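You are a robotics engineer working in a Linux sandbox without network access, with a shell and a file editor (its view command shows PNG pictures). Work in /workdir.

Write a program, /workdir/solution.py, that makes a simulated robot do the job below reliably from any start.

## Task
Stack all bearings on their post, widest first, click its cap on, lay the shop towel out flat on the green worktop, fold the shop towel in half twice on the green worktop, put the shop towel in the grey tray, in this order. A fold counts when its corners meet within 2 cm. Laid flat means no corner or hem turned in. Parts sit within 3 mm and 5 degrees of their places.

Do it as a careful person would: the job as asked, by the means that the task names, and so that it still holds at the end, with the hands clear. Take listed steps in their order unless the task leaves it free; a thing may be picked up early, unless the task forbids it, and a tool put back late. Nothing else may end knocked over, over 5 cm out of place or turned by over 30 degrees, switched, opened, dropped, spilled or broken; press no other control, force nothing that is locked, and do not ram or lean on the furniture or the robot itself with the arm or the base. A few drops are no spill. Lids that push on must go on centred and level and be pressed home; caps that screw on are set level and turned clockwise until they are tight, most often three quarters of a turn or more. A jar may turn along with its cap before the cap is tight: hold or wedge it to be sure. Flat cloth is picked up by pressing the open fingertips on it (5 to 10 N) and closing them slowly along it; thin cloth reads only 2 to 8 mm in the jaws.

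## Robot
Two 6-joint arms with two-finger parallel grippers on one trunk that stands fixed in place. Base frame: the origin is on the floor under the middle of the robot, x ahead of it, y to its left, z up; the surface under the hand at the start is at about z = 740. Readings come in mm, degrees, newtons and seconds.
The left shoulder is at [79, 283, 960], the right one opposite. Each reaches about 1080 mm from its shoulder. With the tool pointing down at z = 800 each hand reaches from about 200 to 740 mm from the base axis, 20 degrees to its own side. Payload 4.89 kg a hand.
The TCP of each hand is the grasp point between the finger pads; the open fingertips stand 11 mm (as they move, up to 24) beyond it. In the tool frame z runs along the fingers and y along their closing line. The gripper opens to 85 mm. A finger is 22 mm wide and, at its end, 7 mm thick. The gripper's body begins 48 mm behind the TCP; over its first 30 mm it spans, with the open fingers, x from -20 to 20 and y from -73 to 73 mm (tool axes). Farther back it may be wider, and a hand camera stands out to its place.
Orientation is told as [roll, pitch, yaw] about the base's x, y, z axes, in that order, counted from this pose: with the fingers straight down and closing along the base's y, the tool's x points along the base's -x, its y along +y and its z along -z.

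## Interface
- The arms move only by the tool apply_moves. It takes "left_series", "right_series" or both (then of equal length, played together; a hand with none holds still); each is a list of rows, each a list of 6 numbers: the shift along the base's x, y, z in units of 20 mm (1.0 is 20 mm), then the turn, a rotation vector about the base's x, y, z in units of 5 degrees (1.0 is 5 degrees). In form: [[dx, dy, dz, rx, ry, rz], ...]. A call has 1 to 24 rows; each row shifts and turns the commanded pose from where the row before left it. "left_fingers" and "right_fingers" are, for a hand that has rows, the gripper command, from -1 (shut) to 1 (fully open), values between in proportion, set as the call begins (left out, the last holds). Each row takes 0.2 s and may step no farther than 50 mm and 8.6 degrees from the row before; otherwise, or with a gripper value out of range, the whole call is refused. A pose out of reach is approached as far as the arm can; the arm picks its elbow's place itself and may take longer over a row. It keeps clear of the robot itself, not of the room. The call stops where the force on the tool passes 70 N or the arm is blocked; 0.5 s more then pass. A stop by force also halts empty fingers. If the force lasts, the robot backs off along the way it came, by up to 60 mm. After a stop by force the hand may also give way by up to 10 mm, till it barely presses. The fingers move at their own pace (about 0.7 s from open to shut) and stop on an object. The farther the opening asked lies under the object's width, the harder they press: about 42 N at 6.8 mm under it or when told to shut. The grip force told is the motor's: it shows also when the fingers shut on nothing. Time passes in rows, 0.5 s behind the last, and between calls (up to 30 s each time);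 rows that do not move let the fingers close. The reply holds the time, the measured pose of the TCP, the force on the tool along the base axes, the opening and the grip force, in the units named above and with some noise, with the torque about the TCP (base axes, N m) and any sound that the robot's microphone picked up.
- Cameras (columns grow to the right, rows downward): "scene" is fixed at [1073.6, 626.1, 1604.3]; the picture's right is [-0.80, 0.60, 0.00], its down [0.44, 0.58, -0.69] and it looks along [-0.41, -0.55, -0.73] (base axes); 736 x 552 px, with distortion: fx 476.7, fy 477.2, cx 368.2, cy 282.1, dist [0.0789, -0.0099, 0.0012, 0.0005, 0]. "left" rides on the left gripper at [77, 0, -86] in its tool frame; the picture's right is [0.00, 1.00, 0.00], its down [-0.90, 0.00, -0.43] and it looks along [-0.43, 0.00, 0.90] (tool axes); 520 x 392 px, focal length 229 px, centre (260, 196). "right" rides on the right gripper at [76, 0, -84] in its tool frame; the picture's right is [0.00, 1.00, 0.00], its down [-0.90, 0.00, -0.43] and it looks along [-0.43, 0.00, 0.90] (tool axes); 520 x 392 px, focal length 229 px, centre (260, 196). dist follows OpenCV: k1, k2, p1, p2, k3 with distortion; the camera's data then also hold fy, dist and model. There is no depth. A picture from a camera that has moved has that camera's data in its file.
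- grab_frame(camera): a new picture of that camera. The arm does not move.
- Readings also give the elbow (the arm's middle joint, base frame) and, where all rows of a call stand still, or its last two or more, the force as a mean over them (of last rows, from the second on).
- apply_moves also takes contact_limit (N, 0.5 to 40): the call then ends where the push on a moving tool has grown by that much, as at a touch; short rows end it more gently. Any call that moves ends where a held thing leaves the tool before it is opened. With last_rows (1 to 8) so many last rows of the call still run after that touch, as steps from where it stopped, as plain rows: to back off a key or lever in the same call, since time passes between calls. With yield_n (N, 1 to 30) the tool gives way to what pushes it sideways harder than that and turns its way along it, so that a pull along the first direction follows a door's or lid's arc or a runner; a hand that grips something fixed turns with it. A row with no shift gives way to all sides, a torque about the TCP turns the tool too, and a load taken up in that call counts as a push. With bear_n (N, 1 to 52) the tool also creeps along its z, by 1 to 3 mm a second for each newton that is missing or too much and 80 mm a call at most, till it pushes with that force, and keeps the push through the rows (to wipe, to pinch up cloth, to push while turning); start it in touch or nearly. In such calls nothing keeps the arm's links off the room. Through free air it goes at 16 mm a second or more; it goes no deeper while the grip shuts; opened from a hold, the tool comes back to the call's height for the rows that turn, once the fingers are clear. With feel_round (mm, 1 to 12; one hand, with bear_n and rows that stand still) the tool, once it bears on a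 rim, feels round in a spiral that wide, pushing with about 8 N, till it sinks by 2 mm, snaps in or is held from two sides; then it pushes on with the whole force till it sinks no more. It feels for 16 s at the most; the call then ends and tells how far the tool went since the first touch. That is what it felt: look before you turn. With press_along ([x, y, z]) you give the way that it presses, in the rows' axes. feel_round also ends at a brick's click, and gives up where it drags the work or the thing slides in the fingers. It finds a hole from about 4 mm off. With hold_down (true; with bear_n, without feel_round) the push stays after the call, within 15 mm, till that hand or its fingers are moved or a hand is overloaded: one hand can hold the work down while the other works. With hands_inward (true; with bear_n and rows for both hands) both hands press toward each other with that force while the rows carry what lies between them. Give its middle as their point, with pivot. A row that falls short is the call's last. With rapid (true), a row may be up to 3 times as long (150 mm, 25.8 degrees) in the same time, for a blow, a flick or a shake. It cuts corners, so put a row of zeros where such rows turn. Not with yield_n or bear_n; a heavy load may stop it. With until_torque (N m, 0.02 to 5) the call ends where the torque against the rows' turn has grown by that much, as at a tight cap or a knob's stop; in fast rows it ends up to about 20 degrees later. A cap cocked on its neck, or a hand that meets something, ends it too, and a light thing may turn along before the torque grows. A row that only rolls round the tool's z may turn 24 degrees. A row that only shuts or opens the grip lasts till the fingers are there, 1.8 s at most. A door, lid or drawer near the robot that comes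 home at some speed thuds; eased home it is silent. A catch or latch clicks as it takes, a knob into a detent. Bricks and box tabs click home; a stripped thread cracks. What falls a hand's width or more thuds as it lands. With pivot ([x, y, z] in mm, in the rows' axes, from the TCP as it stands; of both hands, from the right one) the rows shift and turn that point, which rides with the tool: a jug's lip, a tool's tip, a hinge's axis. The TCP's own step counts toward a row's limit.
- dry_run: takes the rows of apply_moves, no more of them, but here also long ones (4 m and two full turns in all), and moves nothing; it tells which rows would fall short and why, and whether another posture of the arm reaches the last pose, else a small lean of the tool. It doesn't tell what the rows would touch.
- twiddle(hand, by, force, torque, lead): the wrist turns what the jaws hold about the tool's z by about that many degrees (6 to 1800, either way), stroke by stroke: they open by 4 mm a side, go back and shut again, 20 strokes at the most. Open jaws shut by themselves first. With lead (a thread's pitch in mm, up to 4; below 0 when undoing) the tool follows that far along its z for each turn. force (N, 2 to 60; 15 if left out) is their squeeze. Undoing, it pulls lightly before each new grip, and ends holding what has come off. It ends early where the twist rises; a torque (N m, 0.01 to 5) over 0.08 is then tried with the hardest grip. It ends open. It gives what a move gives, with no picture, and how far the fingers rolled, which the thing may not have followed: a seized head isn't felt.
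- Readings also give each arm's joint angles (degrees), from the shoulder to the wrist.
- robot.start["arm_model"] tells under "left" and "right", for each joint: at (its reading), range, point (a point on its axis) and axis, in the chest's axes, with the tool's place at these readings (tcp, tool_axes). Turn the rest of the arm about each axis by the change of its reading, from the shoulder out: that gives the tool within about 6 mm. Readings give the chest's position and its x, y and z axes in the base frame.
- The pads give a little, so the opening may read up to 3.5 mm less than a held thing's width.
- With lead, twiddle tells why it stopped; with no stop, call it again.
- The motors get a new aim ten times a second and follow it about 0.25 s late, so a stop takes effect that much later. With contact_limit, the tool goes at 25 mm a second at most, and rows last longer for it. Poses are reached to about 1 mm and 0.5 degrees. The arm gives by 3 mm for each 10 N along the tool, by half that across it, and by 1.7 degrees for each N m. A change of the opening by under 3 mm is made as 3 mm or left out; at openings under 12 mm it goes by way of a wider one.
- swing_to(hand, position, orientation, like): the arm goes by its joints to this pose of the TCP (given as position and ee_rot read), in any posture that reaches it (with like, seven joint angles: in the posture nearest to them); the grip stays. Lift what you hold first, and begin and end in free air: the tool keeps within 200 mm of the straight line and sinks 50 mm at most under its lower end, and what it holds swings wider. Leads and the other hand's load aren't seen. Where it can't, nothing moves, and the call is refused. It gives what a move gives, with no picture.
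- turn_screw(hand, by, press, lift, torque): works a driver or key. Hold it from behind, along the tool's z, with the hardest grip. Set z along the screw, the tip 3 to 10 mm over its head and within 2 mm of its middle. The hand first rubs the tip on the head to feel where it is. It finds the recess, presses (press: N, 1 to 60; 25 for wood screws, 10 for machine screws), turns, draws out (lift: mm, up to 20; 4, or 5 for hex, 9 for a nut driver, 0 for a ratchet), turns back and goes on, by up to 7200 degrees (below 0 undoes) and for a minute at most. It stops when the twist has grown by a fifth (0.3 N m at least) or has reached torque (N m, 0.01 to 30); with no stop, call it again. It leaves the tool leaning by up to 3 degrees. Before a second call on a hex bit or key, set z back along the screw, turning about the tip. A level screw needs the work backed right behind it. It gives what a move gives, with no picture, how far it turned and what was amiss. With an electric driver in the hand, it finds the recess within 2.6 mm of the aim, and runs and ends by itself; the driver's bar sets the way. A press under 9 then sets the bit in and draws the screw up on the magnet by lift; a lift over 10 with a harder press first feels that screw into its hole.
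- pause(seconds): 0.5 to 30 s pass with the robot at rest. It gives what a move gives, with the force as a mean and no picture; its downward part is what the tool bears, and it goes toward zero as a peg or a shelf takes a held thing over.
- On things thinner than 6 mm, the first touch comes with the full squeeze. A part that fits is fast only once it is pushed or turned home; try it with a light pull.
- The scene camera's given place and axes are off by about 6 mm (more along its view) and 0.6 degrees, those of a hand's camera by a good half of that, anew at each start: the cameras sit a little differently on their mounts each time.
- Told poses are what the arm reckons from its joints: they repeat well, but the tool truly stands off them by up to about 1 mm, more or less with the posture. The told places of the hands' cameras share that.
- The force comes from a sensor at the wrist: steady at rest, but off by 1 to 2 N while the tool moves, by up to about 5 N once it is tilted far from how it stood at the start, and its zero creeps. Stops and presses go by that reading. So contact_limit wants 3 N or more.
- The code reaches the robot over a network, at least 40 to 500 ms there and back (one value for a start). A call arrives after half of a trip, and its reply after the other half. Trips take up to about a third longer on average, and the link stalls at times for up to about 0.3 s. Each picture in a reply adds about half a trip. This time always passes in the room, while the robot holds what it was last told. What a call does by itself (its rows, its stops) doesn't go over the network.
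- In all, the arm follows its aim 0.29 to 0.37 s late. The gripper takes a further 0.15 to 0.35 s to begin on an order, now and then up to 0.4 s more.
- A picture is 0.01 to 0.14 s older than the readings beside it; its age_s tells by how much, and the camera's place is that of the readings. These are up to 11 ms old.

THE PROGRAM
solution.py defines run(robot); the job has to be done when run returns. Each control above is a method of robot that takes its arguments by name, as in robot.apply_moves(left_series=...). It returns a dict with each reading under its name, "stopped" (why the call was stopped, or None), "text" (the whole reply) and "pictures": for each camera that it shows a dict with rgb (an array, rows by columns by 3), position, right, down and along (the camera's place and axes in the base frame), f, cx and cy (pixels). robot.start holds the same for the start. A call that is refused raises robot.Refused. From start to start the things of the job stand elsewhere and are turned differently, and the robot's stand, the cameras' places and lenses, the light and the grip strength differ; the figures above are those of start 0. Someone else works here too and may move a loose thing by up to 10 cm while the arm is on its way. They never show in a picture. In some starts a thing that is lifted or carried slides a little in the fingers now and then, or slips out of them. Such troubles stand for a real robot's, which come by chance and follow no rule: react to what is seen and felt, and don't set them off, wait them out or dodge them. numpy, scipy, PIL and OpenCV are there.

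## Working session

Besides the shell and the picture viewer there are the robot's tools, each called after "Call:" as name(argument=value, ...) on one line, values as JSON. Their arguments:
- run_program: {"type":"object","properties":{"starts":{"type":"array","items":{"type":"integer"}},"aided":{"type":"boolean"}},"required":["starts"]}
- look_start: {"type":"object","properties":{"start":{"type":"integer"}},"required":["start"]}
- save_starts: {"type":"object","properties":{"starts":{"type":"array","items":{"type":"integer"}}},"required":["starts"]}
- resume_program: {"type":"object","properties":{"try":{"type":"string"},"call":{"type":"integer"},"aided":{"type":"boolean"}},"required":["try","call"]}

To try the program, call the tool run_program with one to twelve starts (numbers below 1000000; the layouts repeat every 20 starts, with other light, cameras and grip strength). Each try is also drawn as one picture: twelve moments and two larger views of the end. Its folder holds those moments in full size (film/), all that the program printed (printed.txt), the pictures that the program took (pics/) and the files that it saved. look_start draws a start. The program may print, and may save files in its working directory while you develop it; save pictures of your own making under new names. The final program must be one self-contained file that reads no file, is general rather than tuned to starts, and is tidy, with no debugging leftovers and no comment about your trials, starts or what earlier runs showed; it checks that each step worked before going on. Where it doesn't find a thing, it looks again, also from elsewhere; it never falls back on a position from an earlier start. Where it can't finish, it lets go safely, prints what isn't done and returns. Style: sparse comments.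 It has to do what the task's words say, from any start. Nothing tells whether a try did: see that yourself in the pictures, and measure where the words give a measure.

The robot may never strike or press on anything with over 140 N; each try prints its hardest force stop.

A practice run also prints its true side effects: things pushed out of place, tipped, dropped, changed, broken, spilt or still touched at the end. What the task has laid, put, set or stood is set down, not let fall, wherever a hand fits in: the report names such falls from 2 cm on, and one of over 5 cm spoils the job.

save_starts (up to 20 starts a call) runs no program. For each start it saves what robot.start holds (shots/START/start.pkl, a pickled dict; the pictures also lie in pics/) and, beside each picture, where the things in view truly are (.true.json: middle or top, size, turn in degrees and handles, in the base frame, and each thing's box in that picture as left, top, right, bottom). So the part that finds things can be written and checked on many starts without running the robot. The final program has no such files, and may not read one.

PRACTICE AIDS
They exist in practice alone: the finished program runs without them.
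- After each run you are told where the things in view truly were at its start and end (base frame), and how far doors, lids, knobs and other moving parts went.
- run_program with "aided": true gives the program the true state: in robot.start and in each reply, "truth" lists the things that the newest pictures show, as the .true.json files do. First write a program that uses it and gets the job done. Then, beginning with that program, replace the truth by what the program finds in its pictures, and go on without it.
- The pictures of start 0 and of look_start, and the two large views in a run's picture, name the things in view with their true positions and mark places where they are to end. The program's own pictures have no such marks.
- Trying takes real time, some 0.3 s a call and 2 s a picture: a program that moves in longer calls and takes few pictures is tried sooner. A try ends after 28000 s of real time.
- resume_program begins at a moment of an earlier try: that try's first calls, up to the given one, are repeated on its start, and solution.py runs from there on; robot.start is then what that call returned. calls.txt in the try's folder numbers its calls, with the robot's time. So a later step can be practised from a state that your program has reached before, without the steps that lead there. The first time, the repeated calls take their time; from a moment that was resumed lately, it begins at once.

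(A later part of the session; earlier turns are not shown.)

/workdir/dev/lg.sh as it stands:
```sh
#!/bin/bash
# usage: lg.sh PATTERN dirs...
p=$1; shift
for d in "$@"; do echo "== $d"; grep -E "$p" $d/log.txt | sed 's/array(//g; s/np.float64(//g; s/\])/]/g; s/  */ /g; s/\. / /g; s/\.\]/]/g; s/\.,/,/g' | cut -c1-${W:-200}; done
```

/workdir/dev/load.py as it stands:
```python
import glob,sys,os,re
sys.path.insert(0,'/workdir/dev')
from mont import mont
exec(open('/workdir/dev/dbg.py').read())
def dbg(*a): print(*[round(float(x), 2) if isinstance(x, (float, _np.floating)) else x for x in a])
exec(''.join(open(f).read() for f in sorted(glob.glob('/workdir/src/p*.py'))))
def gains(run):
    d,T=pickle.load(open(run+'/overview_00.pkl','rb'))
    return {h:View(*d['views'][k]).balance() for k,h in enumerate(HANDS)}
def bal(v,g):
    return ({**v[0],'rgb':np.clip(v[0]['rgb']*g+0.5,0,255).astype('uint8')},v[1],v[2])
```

```bash
cd /workdir; grep -B8 -m1 "^fold 2" runs/029_start9/log.txt | cut -c1-260; W=150 dev/lg.sh "^(survey|spread|fold|slide|GAPS|FLAT|HALF|QUART|UNFIN|smooth|   taut|   movers|.*Error|.*Unfinished)" runs/029_start{0,10,12,15,16,19} | cut -c1-130
```

```text
survey 7 252.6 0.49 0.95 [197. 397. 200. 390.] [5.4 1.8 1.2 4.8] [627.  -67.5] 1.26 41.97
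GAPS slid [ 13.  20. 377. 378. 383. 383.] 0.5
   dry: left hand would fall short: row 5, 6, 7, 8, 9, 10, 11 (row 5: the arm would meet the other arm; short by 19.0 mm and 1.0 degrees; another posture of the arm reaches the l
   dry: left hand would fall short: row 5, 6, 7, 8, 9, 10, 11 (row 5: the arm would meet the other arm; short by 16.0 mm and 4.0 degrees; another posture of the arm reaches the l
   dry: left hand would fall short: row 5, 6, 7, 8, 9, 10, 11 (row 5: the arm would meet the other arm; short by 19.0 mm and 1.0 degrees; another posture of the arm reaches the l
   dry: left hand would fall short: row 5, 6, 7, 8, 9, 10, 11 (row 5: the arm would meet the other arm; short by 16.0 mm and 4.0 degrees; another posture of the arm reaches the l
   dry: left hand would fall short: row 5, 6, 7, 8, 9, 10, 11 (row 5: the arm would meet the other arm; short by 19.0 mm and 1.0 degrees; another posture of the arm reaches the l
   dry: left hand would fall short: row 5, 6, 7, 8, 9, 10, 11 (row 5: the arm would meet the other arm; short by 16.0 mm and 4.0 degrees; another posture of the arm reaches the l
fold 2 None
== runs/029_start0
survey 0 19.9 0.25 0.77 [161 233 203 208] [ 0 25.7 13 16.8] [ 724.5 -210.1] 15.89 91.53
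spread [([800, -91], 1, 0.84), ([ 782, -282], None, 0.07)] [5 5] False
 taut 277.7 ['left', 'right']
survey 1 63.0 0.77 0.89 [283 399 339 365] [ 0 3.6 13.6 21.8] [ 651.1 -184.3] 5.76 40.0
spread [([452, -45], 0, 1.0), ([ 490, -310], 1, 0.92)] [ 84 -95] True
 taut 257.7 ['left', 'right']
survey 2 107.7 0.78 0.9 [329 393 286 394] [1 7.1 6.8 0 ] [ 638 -178.6] 2.87 40.0
spread [([816, -19], 0, 1.0), ([454, -34], 1, 0.88)] [187 -3] True
 taut 342.46 ['left', 'right']
survey 3 155.5 0.97 0.98 [395 394 392 391] [ 3.4 12.1 2 16.4] [ 631.6 -163.9] 0.92 35.0
smooth [433 29.6] 12.06 left 0 60
smooth [827 37] 2.03 left 0 60
smooth [ 832.7 -355.3] 16.44 right 0 60
survey 4 210.0 0.98 0.98 [397 394 393 396] [ 3.6 12.3 2.6 10.1] [ 632.3 -163.3] 1.19 34.0
smooth [433 31.4] 12.33 left 0 60
smooth [ 837 -355.6] 10.06 right 0 60
survey 5 248.7 0.99 0.98 [397 393 398 397] [3.5 9.8 2.8 9.7] [ 640 -168.8] 1.82 37.79
spread [([459, 3], 1, 0.42), ([ 466, -357], 0, 0.9)] [ 89 -95] True
 taut 334.5 ['left', 'right']
survey 6 291.1 0.96 0.97 [402 392 390 378] [ 7.5 3.3 21 6 ] [ 634.4 -146.9] -0.91 18.05
smooth [831.7 46.6] 21.02 left 0 60
smooth [ 813.5 -343.1] 5.98 right 0 60
survey 7 332.8 0.97 0.98 [400 397 393 388] [ 6.5 2.7 12.2 6.8] [ 634.9 -146.5] -0.73 18.05
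smooth [836.3 47.5] 12.21 left 0 60
survey 8 359.3 0.97 0.9 [389 363 393 392] [7.9 0 4.1 5.9] [676.3 -95.7] 0.21 -46.3
spread [([827, 55], None, 0.08), ([ 860, -293], 0, 0.94)] [-5 -5] False
 taut 358.2 ['left', 'right']
survey 9 403.2 0.99 0.88 [406 362 392 396] [7.7 2.9 4.3 2.7] [649.1 -96.5] -6.97 -46.74
spread [([ 444, -276], 1, 0.93), ([ 807, -328], 0, 0.92)] [ 5 -180] True
 taut 352.68 ['left', 'right']
UNFINISHED Traceback (most recent call last):
 raise Unfinished("the towel does not lie flat")
<run_path>.Unfinished: the towel does not lie flat
== runs/029_start10
survey 0 17.4 0.22 0.72 [115 329 470 164] [ 7.9 13.2 81.7 139.8] [ 577.3 -145.6] 29.6 83.23
spread [([647, -32], None, 0.18), ([ 515, -246], None, 0.21)] [32 32] False
 taut 416.0 ['left', 'right']
survey 1 64.9 0.57 0.68 [405 315 412 334] [ 1.9 28.8 inf 20.6] [ 795.3 -144.1] -34.4 28.65
spread [([778, 71], None, 0.1), ([ 574, -206], 0, 1.0)] [ 83 -55] True
 taut 345.3 ['left', 'right']
survey 2 107.4 0.99 0.97 [403 393 396 398] [ 2.8 0 13.9 3.6] [ 637.3 -112.3] -5.87 -31.17
smooth [857.6 61 ] 13.92 left 0 60
smooth [ 816.9 -333 ] 3.63 right 0 60
survey 3 146.6 0.99 0.97 [402 394 397 398] [2.9 0 7.6 2.9] [ 637.7 -111.9] -5.86 -31.17
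slide [ 637.7 -111.9] [ 625 -149.1] [ 625 -149.1] 5.86 108.15
survey 4 164.4 0.95 0.96 [400 374 395 393] [4.7 2.6 6 3 ] [ 628.1 -149.9] -3.66 12.83
spread [([471, 46], 1, 0.93), ([ 437, -320], 0, 0.87)] [ 97 -87] True
 taut 0.0 ['right']
survey 5 227.1 0.34 0.64 [178 424 191 454] [ 8.5 21.9 inf 68.2] [ 604.2 -117.8] 9.29 39.25
spread [([ 460, -212], None, 0.14), ([ 798, -134], 0, 0.6)] [ -39 -103] True
 taut 348.3 ['left', 'right']
survey 6 273.1 0.79 0.9 [397 326 387 313] [ 4.5 17.5 4.4 7.6] [ 660.9 -141.1] 1.6 6.11
spread [([518, 21], None, 0.1), ([ 530, -330], 0, 1.0)] [ 72 -98] True
 taut 0.0 ['left']
survey 7 326.4 0.42 0.75 [130 415 180 494] [45.7 3.6 inf 35.7] [ 593.5 -142.7] 2.62 18.02
spread [([ 774, -116], None, 0.08), ([ 388, -181], None, 0.17)] [143 80] True
 taut 406.9 ['left', 'right']
UNFINISHED Traceback (most recent call last):
 raise Unfinished("the towel does not lie flat")
<run_path>.Unfinished: the towel does not lie flat
== runs/029_start12
survey 0 16.3 0.25 0.8 [168 219 193 201] [ 3.1 23.9 16.4 17.1] [ 502.8 -134.3] 25.02 43.05
spread [([549, -23], None, 0.18), ([ 447, -221], None, 0.08)] [27 27] True
 taut 419.2 ['left', 'right']
survey 1 61.0 0.44 0.56 [462 270 516 288] [ inf inf 27.1 34.8] [710.1 -82.4] -0.27 120.75
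spread [([827, 128], None, 0.19), ([ 590, -138], 0, 1.0)] [ 42 -52] True
 taut 360.1 ['left', 'right']
survey 2 103.0 0.79 0.81 [336 381 383 405] [4.6 0 inf 5.6] [670.3 -38.1] -10.58 -16.15
spread [([ 457, -179], 1, 1.0), ([ 821, -251], 0, 0.56)] [ 11 -165] True
 taut 349.24 ['left', 'right']
survey 3 143.8 0.97 0.97 [394 392 397 393] [31.8 1.3 12.3 6.5] [630.9 -75.4] -0.66 -2.64
smooth [ 434.6 -272 ] 31.75 right 0 60
smooth [831.4 119.2] 12.28 left 0 60
smooth [ 828 -277.4] 6.55 right 0 60
survey 4 192.4 0.97 0.97 [397 390 394 393] [28.6 3.1 11.5 7.5] [608.5 -99 ] 0.0 -7.59
smooth [ 414.7 -299.8] 28.62 right 0 60
smooth [804 99.3] 11.45 left 0 60
survey 5 228.2 0.96 0.96 [419 392 399 389] [35.6 2.8 6.3 7.7] [ 592.4 -115 ] -0.3 -7.63
spread [([771, 68], 0, 0.82), ([413, 67], 1, 0.92)] [182 0] True
 taut 344.35 ['left', 'right']
survey 6 273.5 0.97 0.97 [391 398 394 398] [12.3 4.6 22.7 3.7] [636.2 -65.4] 0.7 -10.12
smooth [ 440 -268.9] 12.27 right 0 60
smooth [832.9 136.2] 22.7 left 0 60
smooth [ 837.4 -257.5] 3.69 right 0 60
survey 7 318.9 1.0 0.89 [1671 2218 447 396] [ 4.1 1672.6 inf 0.9] [647.7 -33.3] 0.54 -58.3
spread [([ 466, -245], 1, 1.0), ([ 834, -243], 0, 0.92)] [ -5 -174] True
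 taut 353.44 ['left', 'right']
survey 8 362.5 0.98 0.97 [401 396 394 397] [10.8 2.5 6.1 2.1] [630.4 -71.2] 1.8 -3.16
smooth [ 438 -280.7] 10.76 right 0 60
smooth [824.8 129.5] 6.07 left 0 60
smooth [ 834.4 -264.3] 2.11 right 0 60
survey 9 409.4 0.98 0.96 [400 396 395 398] [9.8 2.5 5.4 5.4] [630.5 -71.5] 1.5 -3.66
smooth [ 438.1 -280.5] 9.79 right 0 60
survey 10 428.6 0.98 0.97 [400 396 395 398] [9.5 1.8 5.9 5.6] [630.7 -71.7] 1.75 -1.43
FLAT 428.6 1798214290.77
fold 1 None
survey 11 433.6 0.98 0.97 [400 396 395 397] [9.2 2 5 5.4] [630.2 -71.7] 1.63 -1.55
fold 1 None
survey 12 437.7 0.98 0.97 [399 394 395 398] [9.3 1.1 5.3 5.1] [630.4 -71.3] 1.6 -2.36
fold 1 None
survey 13 441.9 0.98 0.97 [400 396 394 398] [9.6 2 4.8 5.7] [630.5 -72.8] 1.56 -1.05
HALF False
QUARTER False
== runs/029_start15
survey 0 14.5 0.26 0.74 [127 213 242 199] [15.2 0 27 10.5] [ 630.4 -208.7] -32.08 38.0
spread [([ 713, -135], 1, 1.0), ([ 654, -339], None, 0.17)] [16 16] False
 taut 294.9 ['left', 'right']
survey 1 54.6 0.91 0.94 [391 398 348 362] [ 9 2.7 22.3 3.7] [ 647.9 -212.5] 5.12 -38.9
spread [([448, -49], 0, 1.0), ([811, -51], 1, 0.6)] [-90 -90] False
 taut 353.75 ['left', 'right']
survey 2 97.9 0.97 0.96 [396 397 388 397] [ 5.6 2.7 4.4 19.9] [ 644 -187.9] 3.91 4.17
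smooth [832.2 19.7] 4.42 left 0 60
smooth [ 853.3 -368 ] 19.86 right 0 60
survey 3 135.2 0.98 0.97 [395 399 399 400] [ 5.6 2.5 3.7 25.5] [ 650.3 -193.1] 3.78 1.49
smooth [ 863.8 -381.4] 25.54 right 0 60
survey 4 158.0 0.97 0.96 [395 398 400 397] [ 7.2 2.4 3.6 23.8] [ 666.2 -204.9] 3.48 -1.92
spread [([473, -33], 1, 0.93), ([ 498, -394], 0, 0.79)] [ 88 -100] True
 taut 551.2 ['left', 'right']
survey 5 215.2 0.38 0.58 [223 500 290 351] [ 0 29.9 93.5 inf] [604.2 -3.6] -28.07 -104.76
spread [([498, 172], None, 0.17), ([793, 21], None, 0.08)] [-63 -63] False
 taut 327.0 ['left', 'right']
survey 6 256.6 0.72 0.78 [385 246 400 329] [ 5.1 10.9 10 0 ] [ 697.5 -137.7] -9.7 -50.25
spread [([657, 73], None, 0.17), ([ 521, -276], 0, 0.94)] [ 21 -79] True
 taut 0.0 ['right']
survey 7 292.7 0.33 0.67 [176 435 162 450] [ 0 25.9 inf 48.2] [ 617.2 -138.9] 7.77 83.32
spread [([540, -82], None, 0.15), ([ 812, -153], 0, 0.6)] [-75 -75] False
 taut 281.52 ['left', 'right']
UNFINISHED Traceback (most recent call last):
 raise Unfinished("the towel does not lie flat")
<run_path>.Unfinished: the towel does not lie flat
== runs/029_start16
survey 0 17.1 0.25 0.77 [139 257 176 224] [12.7 15.4 19.8 0 ] [672.2 -49.4] 40.6 82.84
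spread [([722, 72], None, 0.15), ([ 634, -165], None, 0.17)] [20 20] False
 taut 417.9 ['left', 'right']
survey 1 61.0 0.5 0.61 [449 323 415 357] [ 3.3 73.3 inf 54.3] [801 -69.3] -37.14 57.07
spread [([820, 143], None, 0.13), ([ 585, -115], 0, 1.0)] [ 42 -48] True
 taut 336.72 ['left', 'right']
survey 2 102.5 0.88 0.88 [382 381 386 398] [2.9 0 inf 7.5] [685.3 -26.5] -14.86 -27.19
spread [([ 461, -160], 1, 1.0), ([ 817, -238], 0, 1.0)] [ 17 -176] True
 taut 347.91 ['left', 'right']
survey 3 143.4 0.98 0.97 [397 397 399 393] [17.8 3.7 19.2 5 ] [629 -65.9] 0.0 42.88
smooth [ 432.6 -266.1] 17.78 right 0 60
smooth [828 134.1] 19.17 left 0 60
smooth [ 826 -265.1] 5.02 right 0 60
survey 4 189.2 0.99 0.97 [401 399 400 395] [17.1 3.7 3.8 5.6] [627.9 -69.9] -0.17 46.4
smooth [ 424.7 -270 ] 17.13 right 0 60
survey 5 208.9 0.99 0.97 [403 396 398 398] [17.6 3.8 4.9 5.8] [618.5 -79.4] 0.0 55.4
spread [([803, 105], 0, 0.86), ([439, 105], 1, 0.89)] [181 3] True
 taut 354.5 ['left', 'right']
survey 6 251.6 0.97 0.96 [402 402 384 383] [16.8 4.5 4 1.5] [633.2 -80 ] 3.06 51.91
smooth [ 449.5 -292.7] 16.82 right 0 60
smooth [824.1 123.8] 3.96 left 0 60
smooth [ 831.3 -260.6] 1.45 right 0 60
survey 7 298.9 0.97 0.97 [401 402 389 387] [10.5 4.4 4.2 5.1] [633.3 -79 ] 3.13 53.16
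smooth [ 449.4 -291.2] 10.46 right 0 60
survey 8 319.4 0.97 0.97 [401 402 389 388] [10.2 4.6 4.1 5.3] [633.3 -79.2] 3.15 52.91
spread [([441, 95], 1, 0.87), ([ 467, -268], 0, 0.71)] [ 87 -96] True
 taut 338.5 ['left', 'right']
survey 9 360.7 0.97 0.98 [400 388 395 395] [ 7.3 3.4 7.1 20 ] [633.9 -72.9] 1.11 48.88
smooth [821.3 127.3] 7.08 left 0 60
smooth [ 835.3 -268 ] 20.02 right 0 60
survey 10 394.3 0.98 0.98 [398 394 402 394] [ 6.6 3.3 7.4 13.4] [641.8 -82.6] 1.47 55.79
smooth [ 845.4 -278.4] 13.37 right 0 60
survey 11 417.2 0.99 0.98 [398 395 401 397] [ 6.3 3.7 7 13 ] [650 -89.9] 1.52 48.46
spread [([462, 89], 1, 0.89), ([ 473, -273], 0, 0.82)] [ 88 -92] True
 taut 344.7 ['left', 'right']
UNFINISHED Traceback (most recent call last):
 raise Unfinished("the towel does not lie flat")
<run_path>.Unfinished: the towel does not lie flat
== runs/029_start19
survey 0 14.3 0.28 0.75 [ 83 223 206 270] [34.2 13.3 16.1 11.3] [ 720.7 -184.1] 2.64 85.63
spread alone right [819 -79] False
 taut 0.0 ['right']
survey 1 66.3 0.35 0.64 [162 544 219 403] [11 8.6 98.3 inf] [ 591.5 -174.6] -4.81 -20.0
spread [([397, -79], None, 0.2), ([ 796, -133], 1, 0.6)] [-82 -82] False
 taut 410.1 ['left', 'right']
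survey 2 106.0 0.45 0.55 [508 264 715 270] [ inf inf 160.8 66.3] [ 707.8 -129.6] 0.75 -7.46
spread [([ 596, -100], 0, 1.0), ([ 794, -361], 1, 0.6)] [ 42 -170] True
 taut 317.3 ['left', 'right']
survey 3 147.4 0.97 0.97 [390 396 394 397] [ 7.3 2.5 3.5 25.4] [ 634.1 -165.7] 0.73 11.94
smooth [826.6 31.4] 3.46 left 0 60
smooth [ 837.7 -362.3] 25.38 right 0 60
survey 4 181.9 0.97 0.96 [389 395 401 402] [ 7.7 3 2.2 24.9] [ 642.5 -174.6] 0.0 6.1
smooth [ 846.7 -376.7] 24.9 right 0 60
survey 5 203.7 0.97 0.97 [383 394 400 396] [ 5.2 1.8 1.5 22.4] [ 656 -187.6] 0.0 -45.1
spread [([837, -6], 0, 0.96), ([472, -3], 1, 0.95)] [180 -0] True
 taut 361.4 ['left', 'right']
survey 6 248.1 0.98 0.98 [399 389 401 393] [ 5 13.9 6.5 23 ] [ 635.5 -124.4] 2.67 -7.0
smooth [432.7 67.8] 13.9 left 0 60
smooth [821 83.6] 6.51 left 0 60
smooth [ 841.6 -316.8] 23.05 right 0 60
survey 7 295.9 1.0 0.96 [394 370 396 400] [ 4.9 19 4.9 24.7] [583.5 -74 ] 0.0 -56.67
smooth [412.4 113.3] 19.04 left 0 60
smooth [ 785.2 -280 ] 24.73 right 0 60
survey 8 338.0 0.99 0.9 [407 338 459 400] [ 6.7 3.2 34.5 6.4] [577.9 -54.9] 0.33 -58.93
spread [([735, 144], None, 0.16), ([ 765, -254], 1, 0.92)] [-4 -4] False
 taut 552.6 ['left', 'right']
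survey 9 389.7 0.37 0.63 [121 492 208 423] [ 2.6 1.4 55.7 inf] [ 594.6 -413.2] -3.39 -98.52
spread [([ 497, -336], None, -0.0), ([ 802, -359], 1, 0.52)] [-86 -86] False
 taut 333.5 ['left', 'right']
UNFINISHED Traceback (most recent call last):
 raise Unfinished("the towel does not lie flat")
<run_path>.Unfinished: the towel does not lie flat
```

```bash
cd /workdir; cat dev/t_corners.py; for s in 15 19 16 1 0; do echo == $s; grep -E "^survey|TRUE survey|^smooth|^spread" runs/029_start$s/log.txt | sed 's/  */ /g' | grep -E "TRUE|smooth|spread" | cut -c1-110; done
```

```text
# crops of the four true corners from survey pkl files
exec(open('/workdir/dev/load.py').read())
tiles=[]
for f in sys.argv[1:]:
    d,T=pickle.load(open(f,'rb')); V=[View(*v).remounted(d['mount']['right']) for v in d['views'][-2:]]
    C=np.array(T['shop towel']['own_corners']); m=C.mean(0)
    for c in sorted(C,key=lambda c:(c[0]>m[0],c[1]>m[1])):
        q=c[:2]+12*unit(m[:2]-c[:2]); p=Plan(V,q-48,q+48,742,0.4); im=np.clip(p.rgb*1.2,0,255).astype('uint8').copy()
        v=min(V,key=lambda v:norm(v.origin-c)); a=v.on_plane(v.project(c),742)[:2]
        cv2.circle(im,[int(x) for x in p.cell(a)[::-1]],4,(0,255,255),1)
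        cv2.putText(im,f.split('start')[1].replace('/survey','')[:-4]+' z%d'%c[2],(2,14),0,0.5,(255,255,0),1); tiles.append(im[:240,:240])
while len(tiles)%8: tiles.append(tiles[0]*0)
cv2.imwrite('/workdir/pics/m.png',np.vstack([np.hstack(tiles[i:i+8]) for i in range(0,len(tiles),8)])[...,::-1])
== 15
 TRUE survey [[592, -190, 741], [500, -257, 747], [664, -311, 743], [720, -120, 741]] 0.26 810.0
spread [(array([ 713., -135.]), 1, 1.0), (array([ 654., -339.]), None, 0.17)] [16. 16.] False
 TRUE survey [[434, -36, 741], [473, -417, 741], [814, -316, 753], [806, -22, 741]] 0.92 763.0
spread [(array([448., -49.]), 0, 1.0), (array([811., -51.]), 1, 0.6)] [-90. -90.] False
 TRUE survey [[824, 19, 741], [438, -1, 741], [460, -395, 741], [831, -353, 741]] 0.98 760.0
smooth [832.2 19.7] 4.42 left 0 60
smooth [ 853.3 -368. ] 19.86 right 0 60
 TRUE survey [[833, 18, 741], [442, -6, 741], [467, -398, 741], [831, -349, 741]] 1.0 750.0
smooth [ 863.8 -381.4] 25.54 right 0 60
 TRUE survey [[850, 6, 741], [459, -16, 741], [486, -408, 741], [847, -365, 741]] 0.98 751.0
spread [(array([473., -33.]), 1, 0.93), (array([ 498., -394.]), 0, 0.79)] [ 88. -100.] True
 TRUE survey [[460, 57, 754], [794, 8, 759], [498, 11, 744], [541, 10, 741]] 0.38 792.0
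spread [(array([498., 172.]), None, 0.17), (array([793., 21.]), None, 0.08)] [-63. -63.] False
 TRUE survey [[710, 3, 742], [792, -352, 743], [505, -283, 745], [594, 54, 750]] 0.71 767.0
spread [(array([657., 73.]), None, 0.17), (array([ 521., -276.]), 0, 0.94)] [ 21. -79.] True
 TRUE survey [[533, -146, 741], [455, -218, 778], [823, -155, 770], [534, -56, 741]] 0.33 786.0
spread [(array([540., -82.]), None, 0.15), (array([ 812., -153.]), 0, 0.6)] [-75. -75.] False
== 19
 TRUE survey [[679, -157, 741], [593, -209, 741], [754, -246, 741], [829, -64, 741]] 0.28 807.0
spread alone right [819. -79.] False
 TRUE survey [[444, -158, 743], [367, -72, 655], [602, -129, 741], [795, -135, 760]] 0.37 772.0
spread [(array([397., -79.]), None, 0.2), (array([ 796., -133.]), 1, 0.6)] [-82. -82.] False
 TRUE survey [[577, -100, 743], [768, 121, 750], [619, -122, 741], [795, -377, 754]] 0.45 775.0
spread [(array([ 596., -100.]), 0, 1.0), (array([ 794., -361.]), 1, 0.6)] [ 42. -170.] True
 TRUE survey [[824, 20, 757], [433, 31, 741], [447, -358, 741], [817, -341, 741]] 0.98 760.0
smooth [826.6 31.4] 3.46 left 0 60
smooth [ 837.7 -362.3] 25.38 right 0 60
 TRUE survey [[834, 18, 752], [442, 25, 741], [452, -363, 741], [815, -341, 741]] 0.99 752.0
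smooth [ 846.7 -376.7] 24.9 right 0 60
 TRUE survey [[851, 3, 752], [458, 14, 741], [462, -369, 741], [830, -366, 741]] 0.97 761.0
spread [(array([837., -6.]), 0, 0.96), (array([472., -3.]), 1, 0.95)] [180. -0.] True
 TRUE survey [[824, 76, 745], [817, -288, 757], [450, -325, 744], [442, 50, 756]] 0.99 765.0
smooth [432.7 67.8] 13.9 left 0 60
smooth [821. 83.6] 6.51 left 0 60
smooth [ 841.6 -316.8] 23.05 right 0 60
 TRUE survey [[780, 112, 744], [761, -250, 757], [392, -272, 744], [425, 90, 741]] 0.97 774.0
smooth [412.4 113.3] 19.04 left 0 60
smooth [ 785.2 -280. ] 24.73 right 0 60
 TRUE survey [[774, 119, 749], [774, -262, 758], [388, -266, 744], [419, 95, 741]] 0.97 775.0
spread [(array([735., 144.]), None, 0.16), (array([ 765., -254.]), 1, 0.92)] [-4. -4.] False
 TRUE survey [[491, -323, 741], [815, -361, 758], [468, -413, 755], [367, -322, 670]] 0.38 792.0
spread [(array([ 497., -336.]), None, -0.0), (array([ 802., -359.]), 1, 0.52)] [-86. -86.] False
== 16
 TRUE survey [[623, -74, 741], [595, -176, 745], [728, -124, 741], [730, 77, 741]] 0.24 803.0
spread [(array([722., 72.]), None, 0.15), (array([ 634., -165.]), None, 0.17)] [20. 20.] False
 TRUE survey [[568, -117, 741], [770, -298, 758], [649, -24, 741], [813, 159, 741]] 0.49 777.0
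spread [(array([820., 143.]), None, 0.13), (array([ 585., -115.]), 0, 1.0)] [ 42. -48.] True
 TRUE survey [[826, -249, 750], [447, -170, 741], [554, 175, 750], [787, 103, 745]] 0.88 765.0
spread [(array([ 461., -160.]), 1, 1.0), (array([ 817., -238.]), 0, 1.0)] [ 17. -176.] True
 TRUE survey [[827, -261, 742], [804, 107, 755], [433, 126, 741], [454, -245, 741]] 1.0 755.0
smooth [ 432.6 -266.1] 17.78 right 0 60
smooth [828. 134.1] 19.17 left 0 60
smooth [ 826. -265.1] 5.02 right 0 60
 TRUE survey [[822, -267, 741], [821, 119, 759], [433, 126, 741], [446, -251, 741]] 0.99 759.0
smooth [ 424.7 -270. ] 17.13 right 0 60
 TRUE survey [[816, -272, 741], [811, 111, 759], [424, 117, 741], [438, -261, 741]] 1.0 759.0
spread [(array([803., 105.]), 0, 0.86), (array([439., 105.]), 1, 0.89)] [181. 3.] True
 TRUE survey [[426, 109, 742], [821, 121, 741], [837, -247, 751], [467, -267, 753]] 0.98 753.0
smooth [ 449.5 -292.7] 16.82 right 0 60
smooth [824.1 123.8] 3.96 left 0 60
smooth [ 831.3 -260.6] 1.45 right 0 60
 TRUE survey [[426, 109, 742], [821, 121, 741], [839, -256, 745], [461, -275, 761]] 0.99 761.0
smooth [ 449.4 -291.2] 10.46 right 0 60
 TRUE survey [[426, 109, 742], [821, 121, 741], [839, -256, 745], [461, -276, 761]] 0.99 761.0
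spread [(array([441., 95.]), 1, 0.87), (array([ 467., -268.]), 0, 0.71)] [ 87. -96.] True
 TRUE survey [[826, 115, 744], [436, 120, 742], [441, -270, 741], [821, -253, 743]] 0.98 752.0
smooth [821.3 127.3] 7.08 left 0 60
smooth [ 835.3 -268. ] 20.02 right 0 60
 TRUE survey [[834, 114, 741], [441, 110, 742], [452, -279, 741], [837, -268, 741]] 1.0 751.0
smooth [ 845.4 -278.4] 13.37 right 0 60
 TRUE survey [[841, 107, 742], [447, 102, 742], [459, -287, 741], [847, -276, 741]] 1.0 751.0
spread [(array([462., 89.]), 1, 0.89), (array([ 473., -273.]), 0, 0.82)] [ 88. -92.] True
== 1
 TRUE survey [[554, -201, 741], [458, -262, 744], [622, -320, 741], [694, -107, 741]] 0.29 804.0
spread [(array([ 687., -124.]), 1, 1.0), (array([ 495., -191.]), None, 0.11)] [166. -40.] True
 TRUE survey [[761, -322, 757], [670, -393, 748], [544, -227, 745], [773, -55, 743]] 0.46 783.0
spread [(array([799., -51.]), 1, 0.6), (array([ 561., -231.]), 0, 1.0)] [156. -35.] True
 TRUE survey [[548, -34, 743], [429, -342, 741], [819, -370, 751], [822, -58, 743]] 0.81 772.0
spread [(array([496., -38.]), None, 0.14), (array([ 444., -334.]), 1, 1.0)] [109. -87.] True
 TRUE survey [[773, -109, 755], [826, -326, 756], [462, -290, 741], [509, -3, 743]] 0.77 769.0
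spread [(array([ 478., -283.]), 0, 1.0), (array([ 820., -330.]), 1, 0.6)] [ 16. -160.] True
 TRUE survey [[448, -423, 746], [814, -394, 745], [821, -28, 753], [435, -34, 741]] 0.98 758.0
smooth [829.5 -22.9] 3.85 left 0 60
smooth [ 823.6 -418.6] 22.29 right 0 60
 TRUE survey [[448, -423, 746], [834, -409, 741], [824, -24, 742], [435, -34, 741]] 0.99 751.0
smooth [ 842.9 -421.5] 14.51 right 0 60
 TRUE survey [[448, -423, 746], [835, -409, 741], [824, -24, 742], [435, -34, 741]] 0.99 751.0
spread [(array([814., -39.]), 0, 0.89), (array([451., -51.]), 1, 0.8)] [179. 1.] True
 TRUE survey [[438, -403, 741], [441, -18, 755], [825, -13, 753], [806, -377, 756]] 1.0 756.0
smooth [826.9 -9.4] 0.0 left 0 60
smooth [ 833.3 -404.3] 22.7 right 0 60
 TRUE survey [[438, -403, 741], [441, -18, 755], [828, -11, 741], [827, -396, 755]] 1.0 755.0
 TRUE survey [[817, -403, 755], [817, -18, 741], [816, -9, 741], [826, -393, 749]] 0.5 755.0
smooth [818. -2.2] 7.23 left 0 60
smooth [ 828.6 -406.8] 9.28 right 0 60
 TRUE survey [[819, -404, 753], [818, -18, 741], [816, -9, 741], [826, -394, 747]] 0.5 753.0
 TRUE survey [[429, -212, 753], [810, -217, 741], [822, -215, 741], [439, -219, 748]] 0.51 753.0
 TRUE survey [[429, -212, 753], [810, -217, 741], [822, -215, 741], [439, -219, 748]] 0.51 753.0
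 TRUE survey [[429, -212, 753], [810, -217, 741], [822, -215, 741], [439, -219, 748]] 0.51 753.0
 TRUE survey [[429, -212, 753], [810, -217, 741], [822, -215, 741], [439, -219, 748]] 0.51 753.0
== 0
 TRUE survey [[684, -205, 741], [627, -290, 759], [769, -255, 741], [806, -76, 744]] 0.25 815.0
spread [(array([800., -91.]), 1, 0.84), (array([ 782., -282.]), None, 0.07)] [5. 5.] False
 TRUE survey [[439, -31, 741], [473, -312, 741], [788, -287, 741], [821, -1, 741]] 0.78 773.0
spread [(array([452., -45.]), 0, 1.0), (array([ 490., -310.]), 1, 0.92)] [ 84. -95.] True
 TRUE survey [[829, -11, 750], [799, -270, 759], [443, -312, 747], [444, -23, 750]] 0.79 766.0
spread [(array([816., -19.]), 0, 1.0), (array([454., -34.]), 1, 0.88)] [187. -3.] True
 TRUE survey [[828, 35, 741], [446, 18, 741], [444, -364, 741], [821, -342, 741]] 0.99 754.0
smooth [433. 29.6] 12.06 left 0 60
smooth [827. 37.] 2.03 left 0 60
smooth [ 832.7 -355.3] 16.44 right 0 60
 TRUE survey [[828, 35, 741], [450, 16, 741], [444, -364, 741], [832, -347, 741]] 1.0 751.0
smooth [433. 31.4] 12.33 left 0 60
smooth [ 837. -355.6] 10.06 right 0 60
 TRUE survey [[832, 33, 741], [450, 15, 741], [454, -371, 741], [841, -356, 741]] 0.99 752.0
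spread [(array([459., 3.]), 1, 0.42), (array([ 466., -357.]), 0, 0.9)] [ 89. -95.] True
 TRUE survey [[441, 54, 745], [808, 19, 757], [823, -325, 747], [440, -336, 751]] 0.98 757.0
smooth [831.7 46.6] 21.02 left 0 60
smooth [ 813.5 -343.1] 5.98 right 0 60
 TRUE survey [[441, 54, 745], [824, 32, 756], [827, -336, 741], [440, -336, 751]] 0.99 756.0
smooth [836.3 47.5] 12.21 left 0 60
 TRUE survey [[481, 74, 750], [840, 73, 752], [873, -303, 744], [484, -303, 753]] 0.95 769.0
spread [(array([827., 55.]), None, 0.08), (array([ 860., -293.]), 0, 0.94)] [-5. -5.] False
 TRUE survey [[482, 101, 756], [845, 29, 752], [814, -335, 753], [433, -283, 754]] 0.97 756.0
spread [(array([ 444., -276.]), 1, 0.93), (array([ 807., -328.]), 0, 0.92)] [ 5. -180.] True
```

```bash
cd /workdir; R=runs/029_start; python3 dev/t_corners.py ${R}15/survey_0{2,3}.pkl ${R}19/survey_0{3,4,6,7}.pkl ${R}1/survey_0{4,5}.pkl ${R}0/survey_0{3,4}.pkl
```

```text
(no output)
```

View /workdir/pics/m.png

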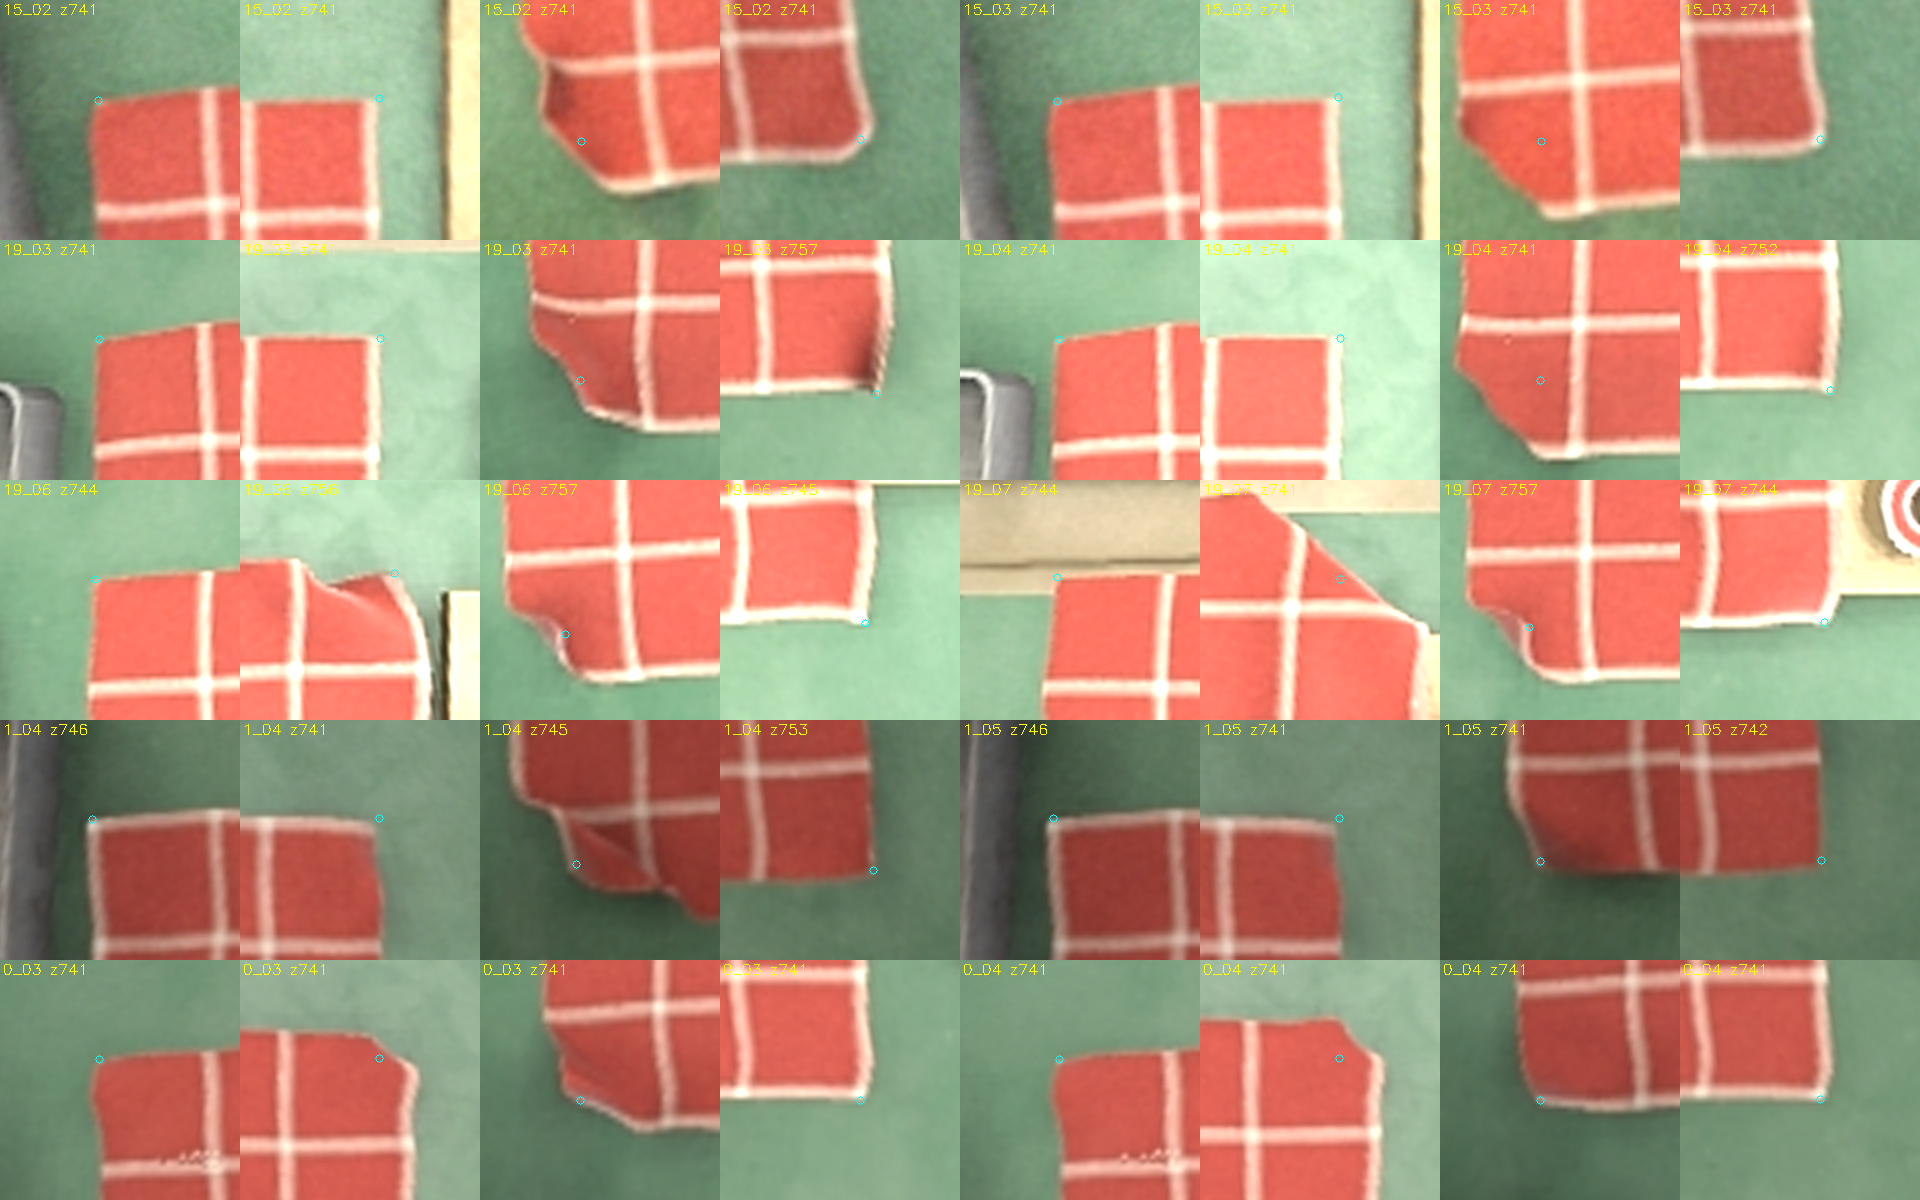

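```bash
cd /workdir; for s in 1 3 4 5 8 9; do echo == $s; sed -n '/^FLAT/,/^HALF/p' runs/029_start$s/log.txt | grep -E "TRUE|tips|targets|ends" | sed 's/array(//g; s/np.float64(//g; s/\])/]/g; s/  */ /g; s/\. / /g; s/\.\]/]/g; s/\.,/,/g; s/, /,/g' | cut -c1-165; done
```

```text
== 1
 TRUE before [[438,-403,741],[441,-18,755],[828,-11,741],[827,-396,755]] 1.0 755.0
 TRUE pinched [[452,-388,750],[445,-30,776],[817,-8,741],[815,-391,755]] 0.97 776.0
 tips [446.2 -29.4 750.4] [ 451.9 -388.4 750.1] 2.0 2.0 [ 0.7 -8.9 0.1]
 TRUE mid [[734,-382,794],[732,-28,819],[817,-9,741],[815,-391,755]] 0.54 819.0
 targets ([827 ,-8.5],[10,nan],[727.7,-31.5,794 ],2.0) ([ 831.8,-403.9],[10.5,nan],[ 733.3,-382.6,794.7],2.0) [ 0.6 -1 -0.5]
 TRUE mid [[774,-383,770],[775,-26,794],[817,-8,741],[819,-390,755]] 0.5 794.0
 targets ([817 ,-8.7],[19.5,-5.5],[768.9,-31 ,770 ],2.0) ([ 821.3,-404.1],[-4.5,4.5],[ 772.5,-382.7,770.7],2.0) [ 1.3 -1.2 -0.7]
 TRUE mid [[799,-384,761],[795,-24,786],[817,-8,741],[821,-390,755]] 0.5 786.0
 targets ([817 ,-8.7],[ 8.5,-5.5],[788.8,-29.7,762.1],2.0) ([ 825.8,-404 ],[21.5,4.5],[ 797.8,-384.7,760.7],2.0) [ 1.5 -3.3 -1.1]
 TRUE survey [[817,-403,755],[817,-18,741],[816,-9,741],[826,-393,749]] 0.5 755.0
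 ends ([817 ,-8.7],[818 ,-2.2],[818 ,-7.1],7) ([ 825.8,-404 ],[ 828.6,-406.8],[ 829.7,-409.7],9)
 TRUE survey [[819,-404,753],[818,-18,741],[816,-9,741],[826,-394,747]] 0.5 753.0
 ends ([817 ,-8.7],[820 ,-1.8],[818 ,-8.7],9) ([ 825.8,-404 ],[ 830.2,-406.8],[ 830.4,-409.7],10)
== 3
 TRUE before [[425,-47,741],[813,-49,741],[815,-427,746],[435,-434,755]] 0.96 755.0
 TRUE pinched [[435,-61,749],[801,-46,741],[808,-427,747],[439,-424,772]] 0.98 772.0
 tips [440.2 -56.5 749.7] [ 444.3 -428.9 751 ] 3.2 1.6 [ 0.4 -8.6 -0.6]
 TRUE mid [[722,-64,793],[799,-46,741],[812,-426,748],[730,-420,813]] 0.55 813.0
 targets ([814.9,-45.5],[ 8.5,-0.5],[716.7,-57.7,793.2],2.3) ([ 817.4,-436.6],None,[ 721.2,-422.8,793.3],1.6) [-0.6 -0.6 -0.5]
 TRUE mid [[762,-64,770],[799,-46,741],[812,-426,749],[778,-422,790]] 0.51 790.0
 targets ([806.4,-45.3],[ 1.5,-1.5],[757.3,-58.4,770.3],2.3) ([ 817.4,-436.6],[32.5,-1.5],[ 767.9,-422.5,770.9],1.6) [-0.7 -0.2 -0.4]
 TRUE mid [[782,-61,761],[799,-47,741],[814,-427,748],[799,-424,781]] 0.49 781.0
 targets ([804.9,-45.2],[25.5,-1.5],[776.9,-55.8,760.9],2.3) ([ 817.4,-436.6],[16.5,-1.5],[ 788.6,-424.5,761.9],1.6) [-1.5 -1.2 -0.4]
 TRUE survey [[799,-54,760],[800,-45,741],[815,-427,742],[819,-434,743]] 0.5 760.0
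 ends ([804.9,-45.2],[807.6,-42.1],[808.6,-43.1],9) ([ 817.4,-436.6],[ 814.7,-440.4],[ 816.9,-446.3],5)
 TRUE survey [[807,-49,754],[801,-44,741],[815,-427,742],[819,-434,743]] 0.5 754.0
 ends ([804.9,-45.2],[806.6,-46.5],[808.6,-46.6],3) ([ 817.4,-436.6],[ 813.7,-440.5],[ 816.8,-446.3],4)
== 4
 TRUE before [[827,-305,746],[439,-295,741],[448,98,752],[830,78,758]] 0.99 758.0
 TRUE pinched [[808,-301,747],[449,-281,749],[454,82,750],[813,80,758]] 0.97 761.0
 tips [458.9 85.7 750.8] [ 447.4 -279 749.6] 2.4 2.4 [ 0.1 -8.8 -0.2]
 TRUE mid [[813,-301,747],[732,-283,794],[745,66,794],[810,79,758]] 0.5 812.0
 targets ([838.9,89.1],[20.5,nan],[739.1,71.9,793.7],2.1) ([ 832 ,-305.5],[16.5,nan],[ 732.8,-282.7,793.8],2.4) [-0.3 -3.6 -0.2]
 TRUE mid [[814,-302,747],[766,-285,771],[776,66,771],[810,79,758]] 0.48 786.0
 targets ([818.4,89.5],[-0.5,-2.5],[770 ,71.3,770.8],2.1) ([ 815.5,-304.9],[10.5,-2.5],[ 766.5,-284.8,770.3],2.4) [-0.5 -4 -0.3]
 TRUE mid [[815,-302,747],[776,-286,762],[795,68,762],[810,79,758]] 0.47 774.0
 targets ([818.9,89.5],[22.5,-2.5],[789.9,73.3,761.5],2.1) ([ 805 ,-304.4],[22.5,-7.5],[ 776.7,-285.5,761.7],2.4) [-0.5 -6.2 0 ]
 TRUE survey [[814,-302,747],[812,-279,760],[825,84,753],[816,85,748]] 0.51 763.0
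 ends ([818.9,89.5],[828.1,91.9],[834.9,96.6],8) ([ 805 ,-304.4],[ 829.8,-305 ],[ 839.9,-302.1],17)
 TRUE survey [[815,-301,746],[832,-276,760],[833,99,741],[816,86,748]] 0.52 760.0
 ends ([818.9,89.5],[835.9,100.2],[844.5,108.2],2) ([ 805 ,-304.4],[ 843.1,-302.9],[ 852 ,-291.1],22)
== 5
 TRUE before [[836,80,752],[815,-298,754],[428,-288,741],[457,96,757]] 0.99 757.0
 TRUE pinched [[828,75,751],[800,-305,754],[440,-278,750],[462,87,768]] 0.97 768.0
 tips [457.2 82.7 750.1] [ 439 -276.7 750.1] 1.5 2.1 [-1.2 -5.3 -0.2]
 TRUE mid [[828,75,751],[800,-305,754],[722,-282,794],[741,74,812]] 0.55 812.0
 targets ([842.6,83.6],[12 ,5.5],[742 ,66.3,794.4],1.5) ([ 822.2,-307.9],[13.5,-4.5],[ 723.6,-282.1,794.5],2.1) [-0.2 -1 0.6]
 TRUE mid [[828,75,751],[801,-305,754],[759,-285,770],[781,76,787]] 0.53 787.0
 targets ([830.6,84.2],[-7 ,5.5],[780.5,66.7,770.1],1.5) ([ 808.8,-307.2],[-3 ,-4.5],[ 759.8,-285.3,770.9],2.1) [-0.8 -1.4 0.6]
 TRUE mid [[828,75,751],[802,-304,754],[783,-288,761],[809,77,778]] 0.5 778.0
 targets ([837.6,83.9],[19.5,6.5],[807.8,67.5,761.4],1.5) ([ 811.8,-307.3],[25.5,-4.5],[ 783.6,-287.9,761.2],2.1) [-0.1 -2.6 -0.1]
 TRUE survey [[832,75,743],[803,-305,753],[803,-297,763],[824,83,743]] 0.5 763.0
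 ends ([837.6,83.9],[833.9,80.6],[832.1,82.6],9) ([ 811.8,-307.3],[ 811.5,-312.4],[ 816.4,-315.7],12)
 TRUE survey [[832,75,743],[805,-307,750],[806,-303,758],[824,83,742]] 0.5 758.0
 ends ([837.6,83.9],[833.4,80.7],[831.6,82.8],8) ([ 811.8,-307.3],[ 813.6,-312.4],[ 817.6,-315.6],12)
== 8
 TRUE before [[822,38,741],[823,-340,758],[438,-352,751],[436,28,752]] 1.0 758.0
 TRUE pinched [[801,47,741],[804,-335,758],[445,-344,765],[440,17,764]] 0.97 765.0
 tips [444.3 20 749.8] [ 444.6 -343.5 749.6] 3.1 2.1 [ 1.3 -18 -0.6]
 TRUE mid [[801,47,741],[805,-335,757],[733,-335,810],[732,18,807]] 0.5 810.0
 targets ([824.9,42.6],[19.5,-9.5],[724.8,20.1,793.2],3.1) ([ 831.6,-351.3],[17.5,nan],[ 730.9,-331.9,795.1],2.1) [ 0.7 -9.5 0.2]
 TRUE mid [[802,48,741],[806,-335,757],[768,-339,785],[765,22,784]] 0.49 785.0
 targets ([805.4,42.1],[ 8.5,-9.5],[757.3,23.8,770.8],3.1) ([ 814.1,-351.3],[-1.5,4.5],[ 764.6,-335.3,770.8],2.1) [-0.3 -4.9 0.1]
 TRUE mid [[803,47,741],[806,-335,757],[791,-339,776],[777,24,774]] 0.47 776.0
 targets ([796.9,41.8],[ 1.5,-10.5],[769.2,25.3,760.6],2.9) ([ 815.6,-351.3],[28.5,5.5],[ 786.9,-334.2,761.1],2.1) [ 0.7 -5.4 0.7]
 TRUE survey [[803,47,741],[807,-334,757],[797,-313,778],[774,17,769]] 0.47 778.0
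 ends ([796.9,41.8],[804.2,59.5],[823.3,62.8],11) ([ 815.6,-351.3],[ 812.5,-343.9],[ 798.3,-341.5],12)
 TRUE survey [[804,49,741],[812,-338,751],[780,-332,759],[775,20,761]] 0.48 764.0
 ends ([796.9,41.8],[805 ,62.6],[824 ,64.1],12) ([ 815.6,-351.3],[ 812.1,-344.4],[ 797.9,-341.9],7)
== 9
 TRUE before [[819,-355,741],[429,-342,741],[444,42,750],[815,23,761]] 0.97 761.0
 TRUE pinched [[808,-355,741],[442,-331,752],[454,29,766],[813,24,761]] 0.98 766.0
 tips [452.5 28.5 750.7] [ 438.7 -326.5 751.2] 2.0 3.2 [ 0.3 -5.5 -0.9]
 TRUE mid [[808,-355,741],[718,-334,795],[730,17,809],[813,24,761]] 0.55 809.0
 targets ([827 ,34.8],[10.5,-1.5],[728.2,14 ,793.2],2.0) ([ 818.3,-359.7],[12.5,nan],[ 720.4,-331.6,793.5],2.9) [0.9 0.1 1.2]
 TRUE mid [[810,-354,741],[755,-336,772],[771,16,785],[813,24,761]] 0.51 785.0
 targets ([816.5,34.9],[10 ,-1.5],[767.1,12 ,770 ],2.0) ([ 805.8,-359.3],[-3.5,1.5],[ 757.4,-333.9,771.7],2.9) [0.9 0.4 0.8]
 TRUE mid [[811,-355,741],[780,-339,762],[781,19,777],[813,23,761]] 0.5 777.0
 targets ([806.5,35 ],[15.5,-1.5],[777.6,14.8,761.6],2.0) ([ 809.3,-359.4],[26.5,1.5],[ 782 ,-337 ,761.3],3.2) [ 0.6 -1.3 0.6]
 TRUE survey [[812,-355,741],[792,-350,755],[806,31,753],[815,26,759]] 0.51 759.0
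 ends ([806.5,35 ],[820.7,34.7],[815 ,39.9],11) ([ 809.3,-359.4],[ 809.9,-358.1],[ 811.9,-358.2],4)
 TRUE survey [[812,-355,741],[799,-355,754],[807,33,750],[819,29,755]] 0.51 756.0
 ends ([806.5,35 ],[821.2,35.6],[814.5,40.7],9) ([ 809.3,-359.4],[ 810.9,-356.9],[ 810.9,-357.9],4)
```

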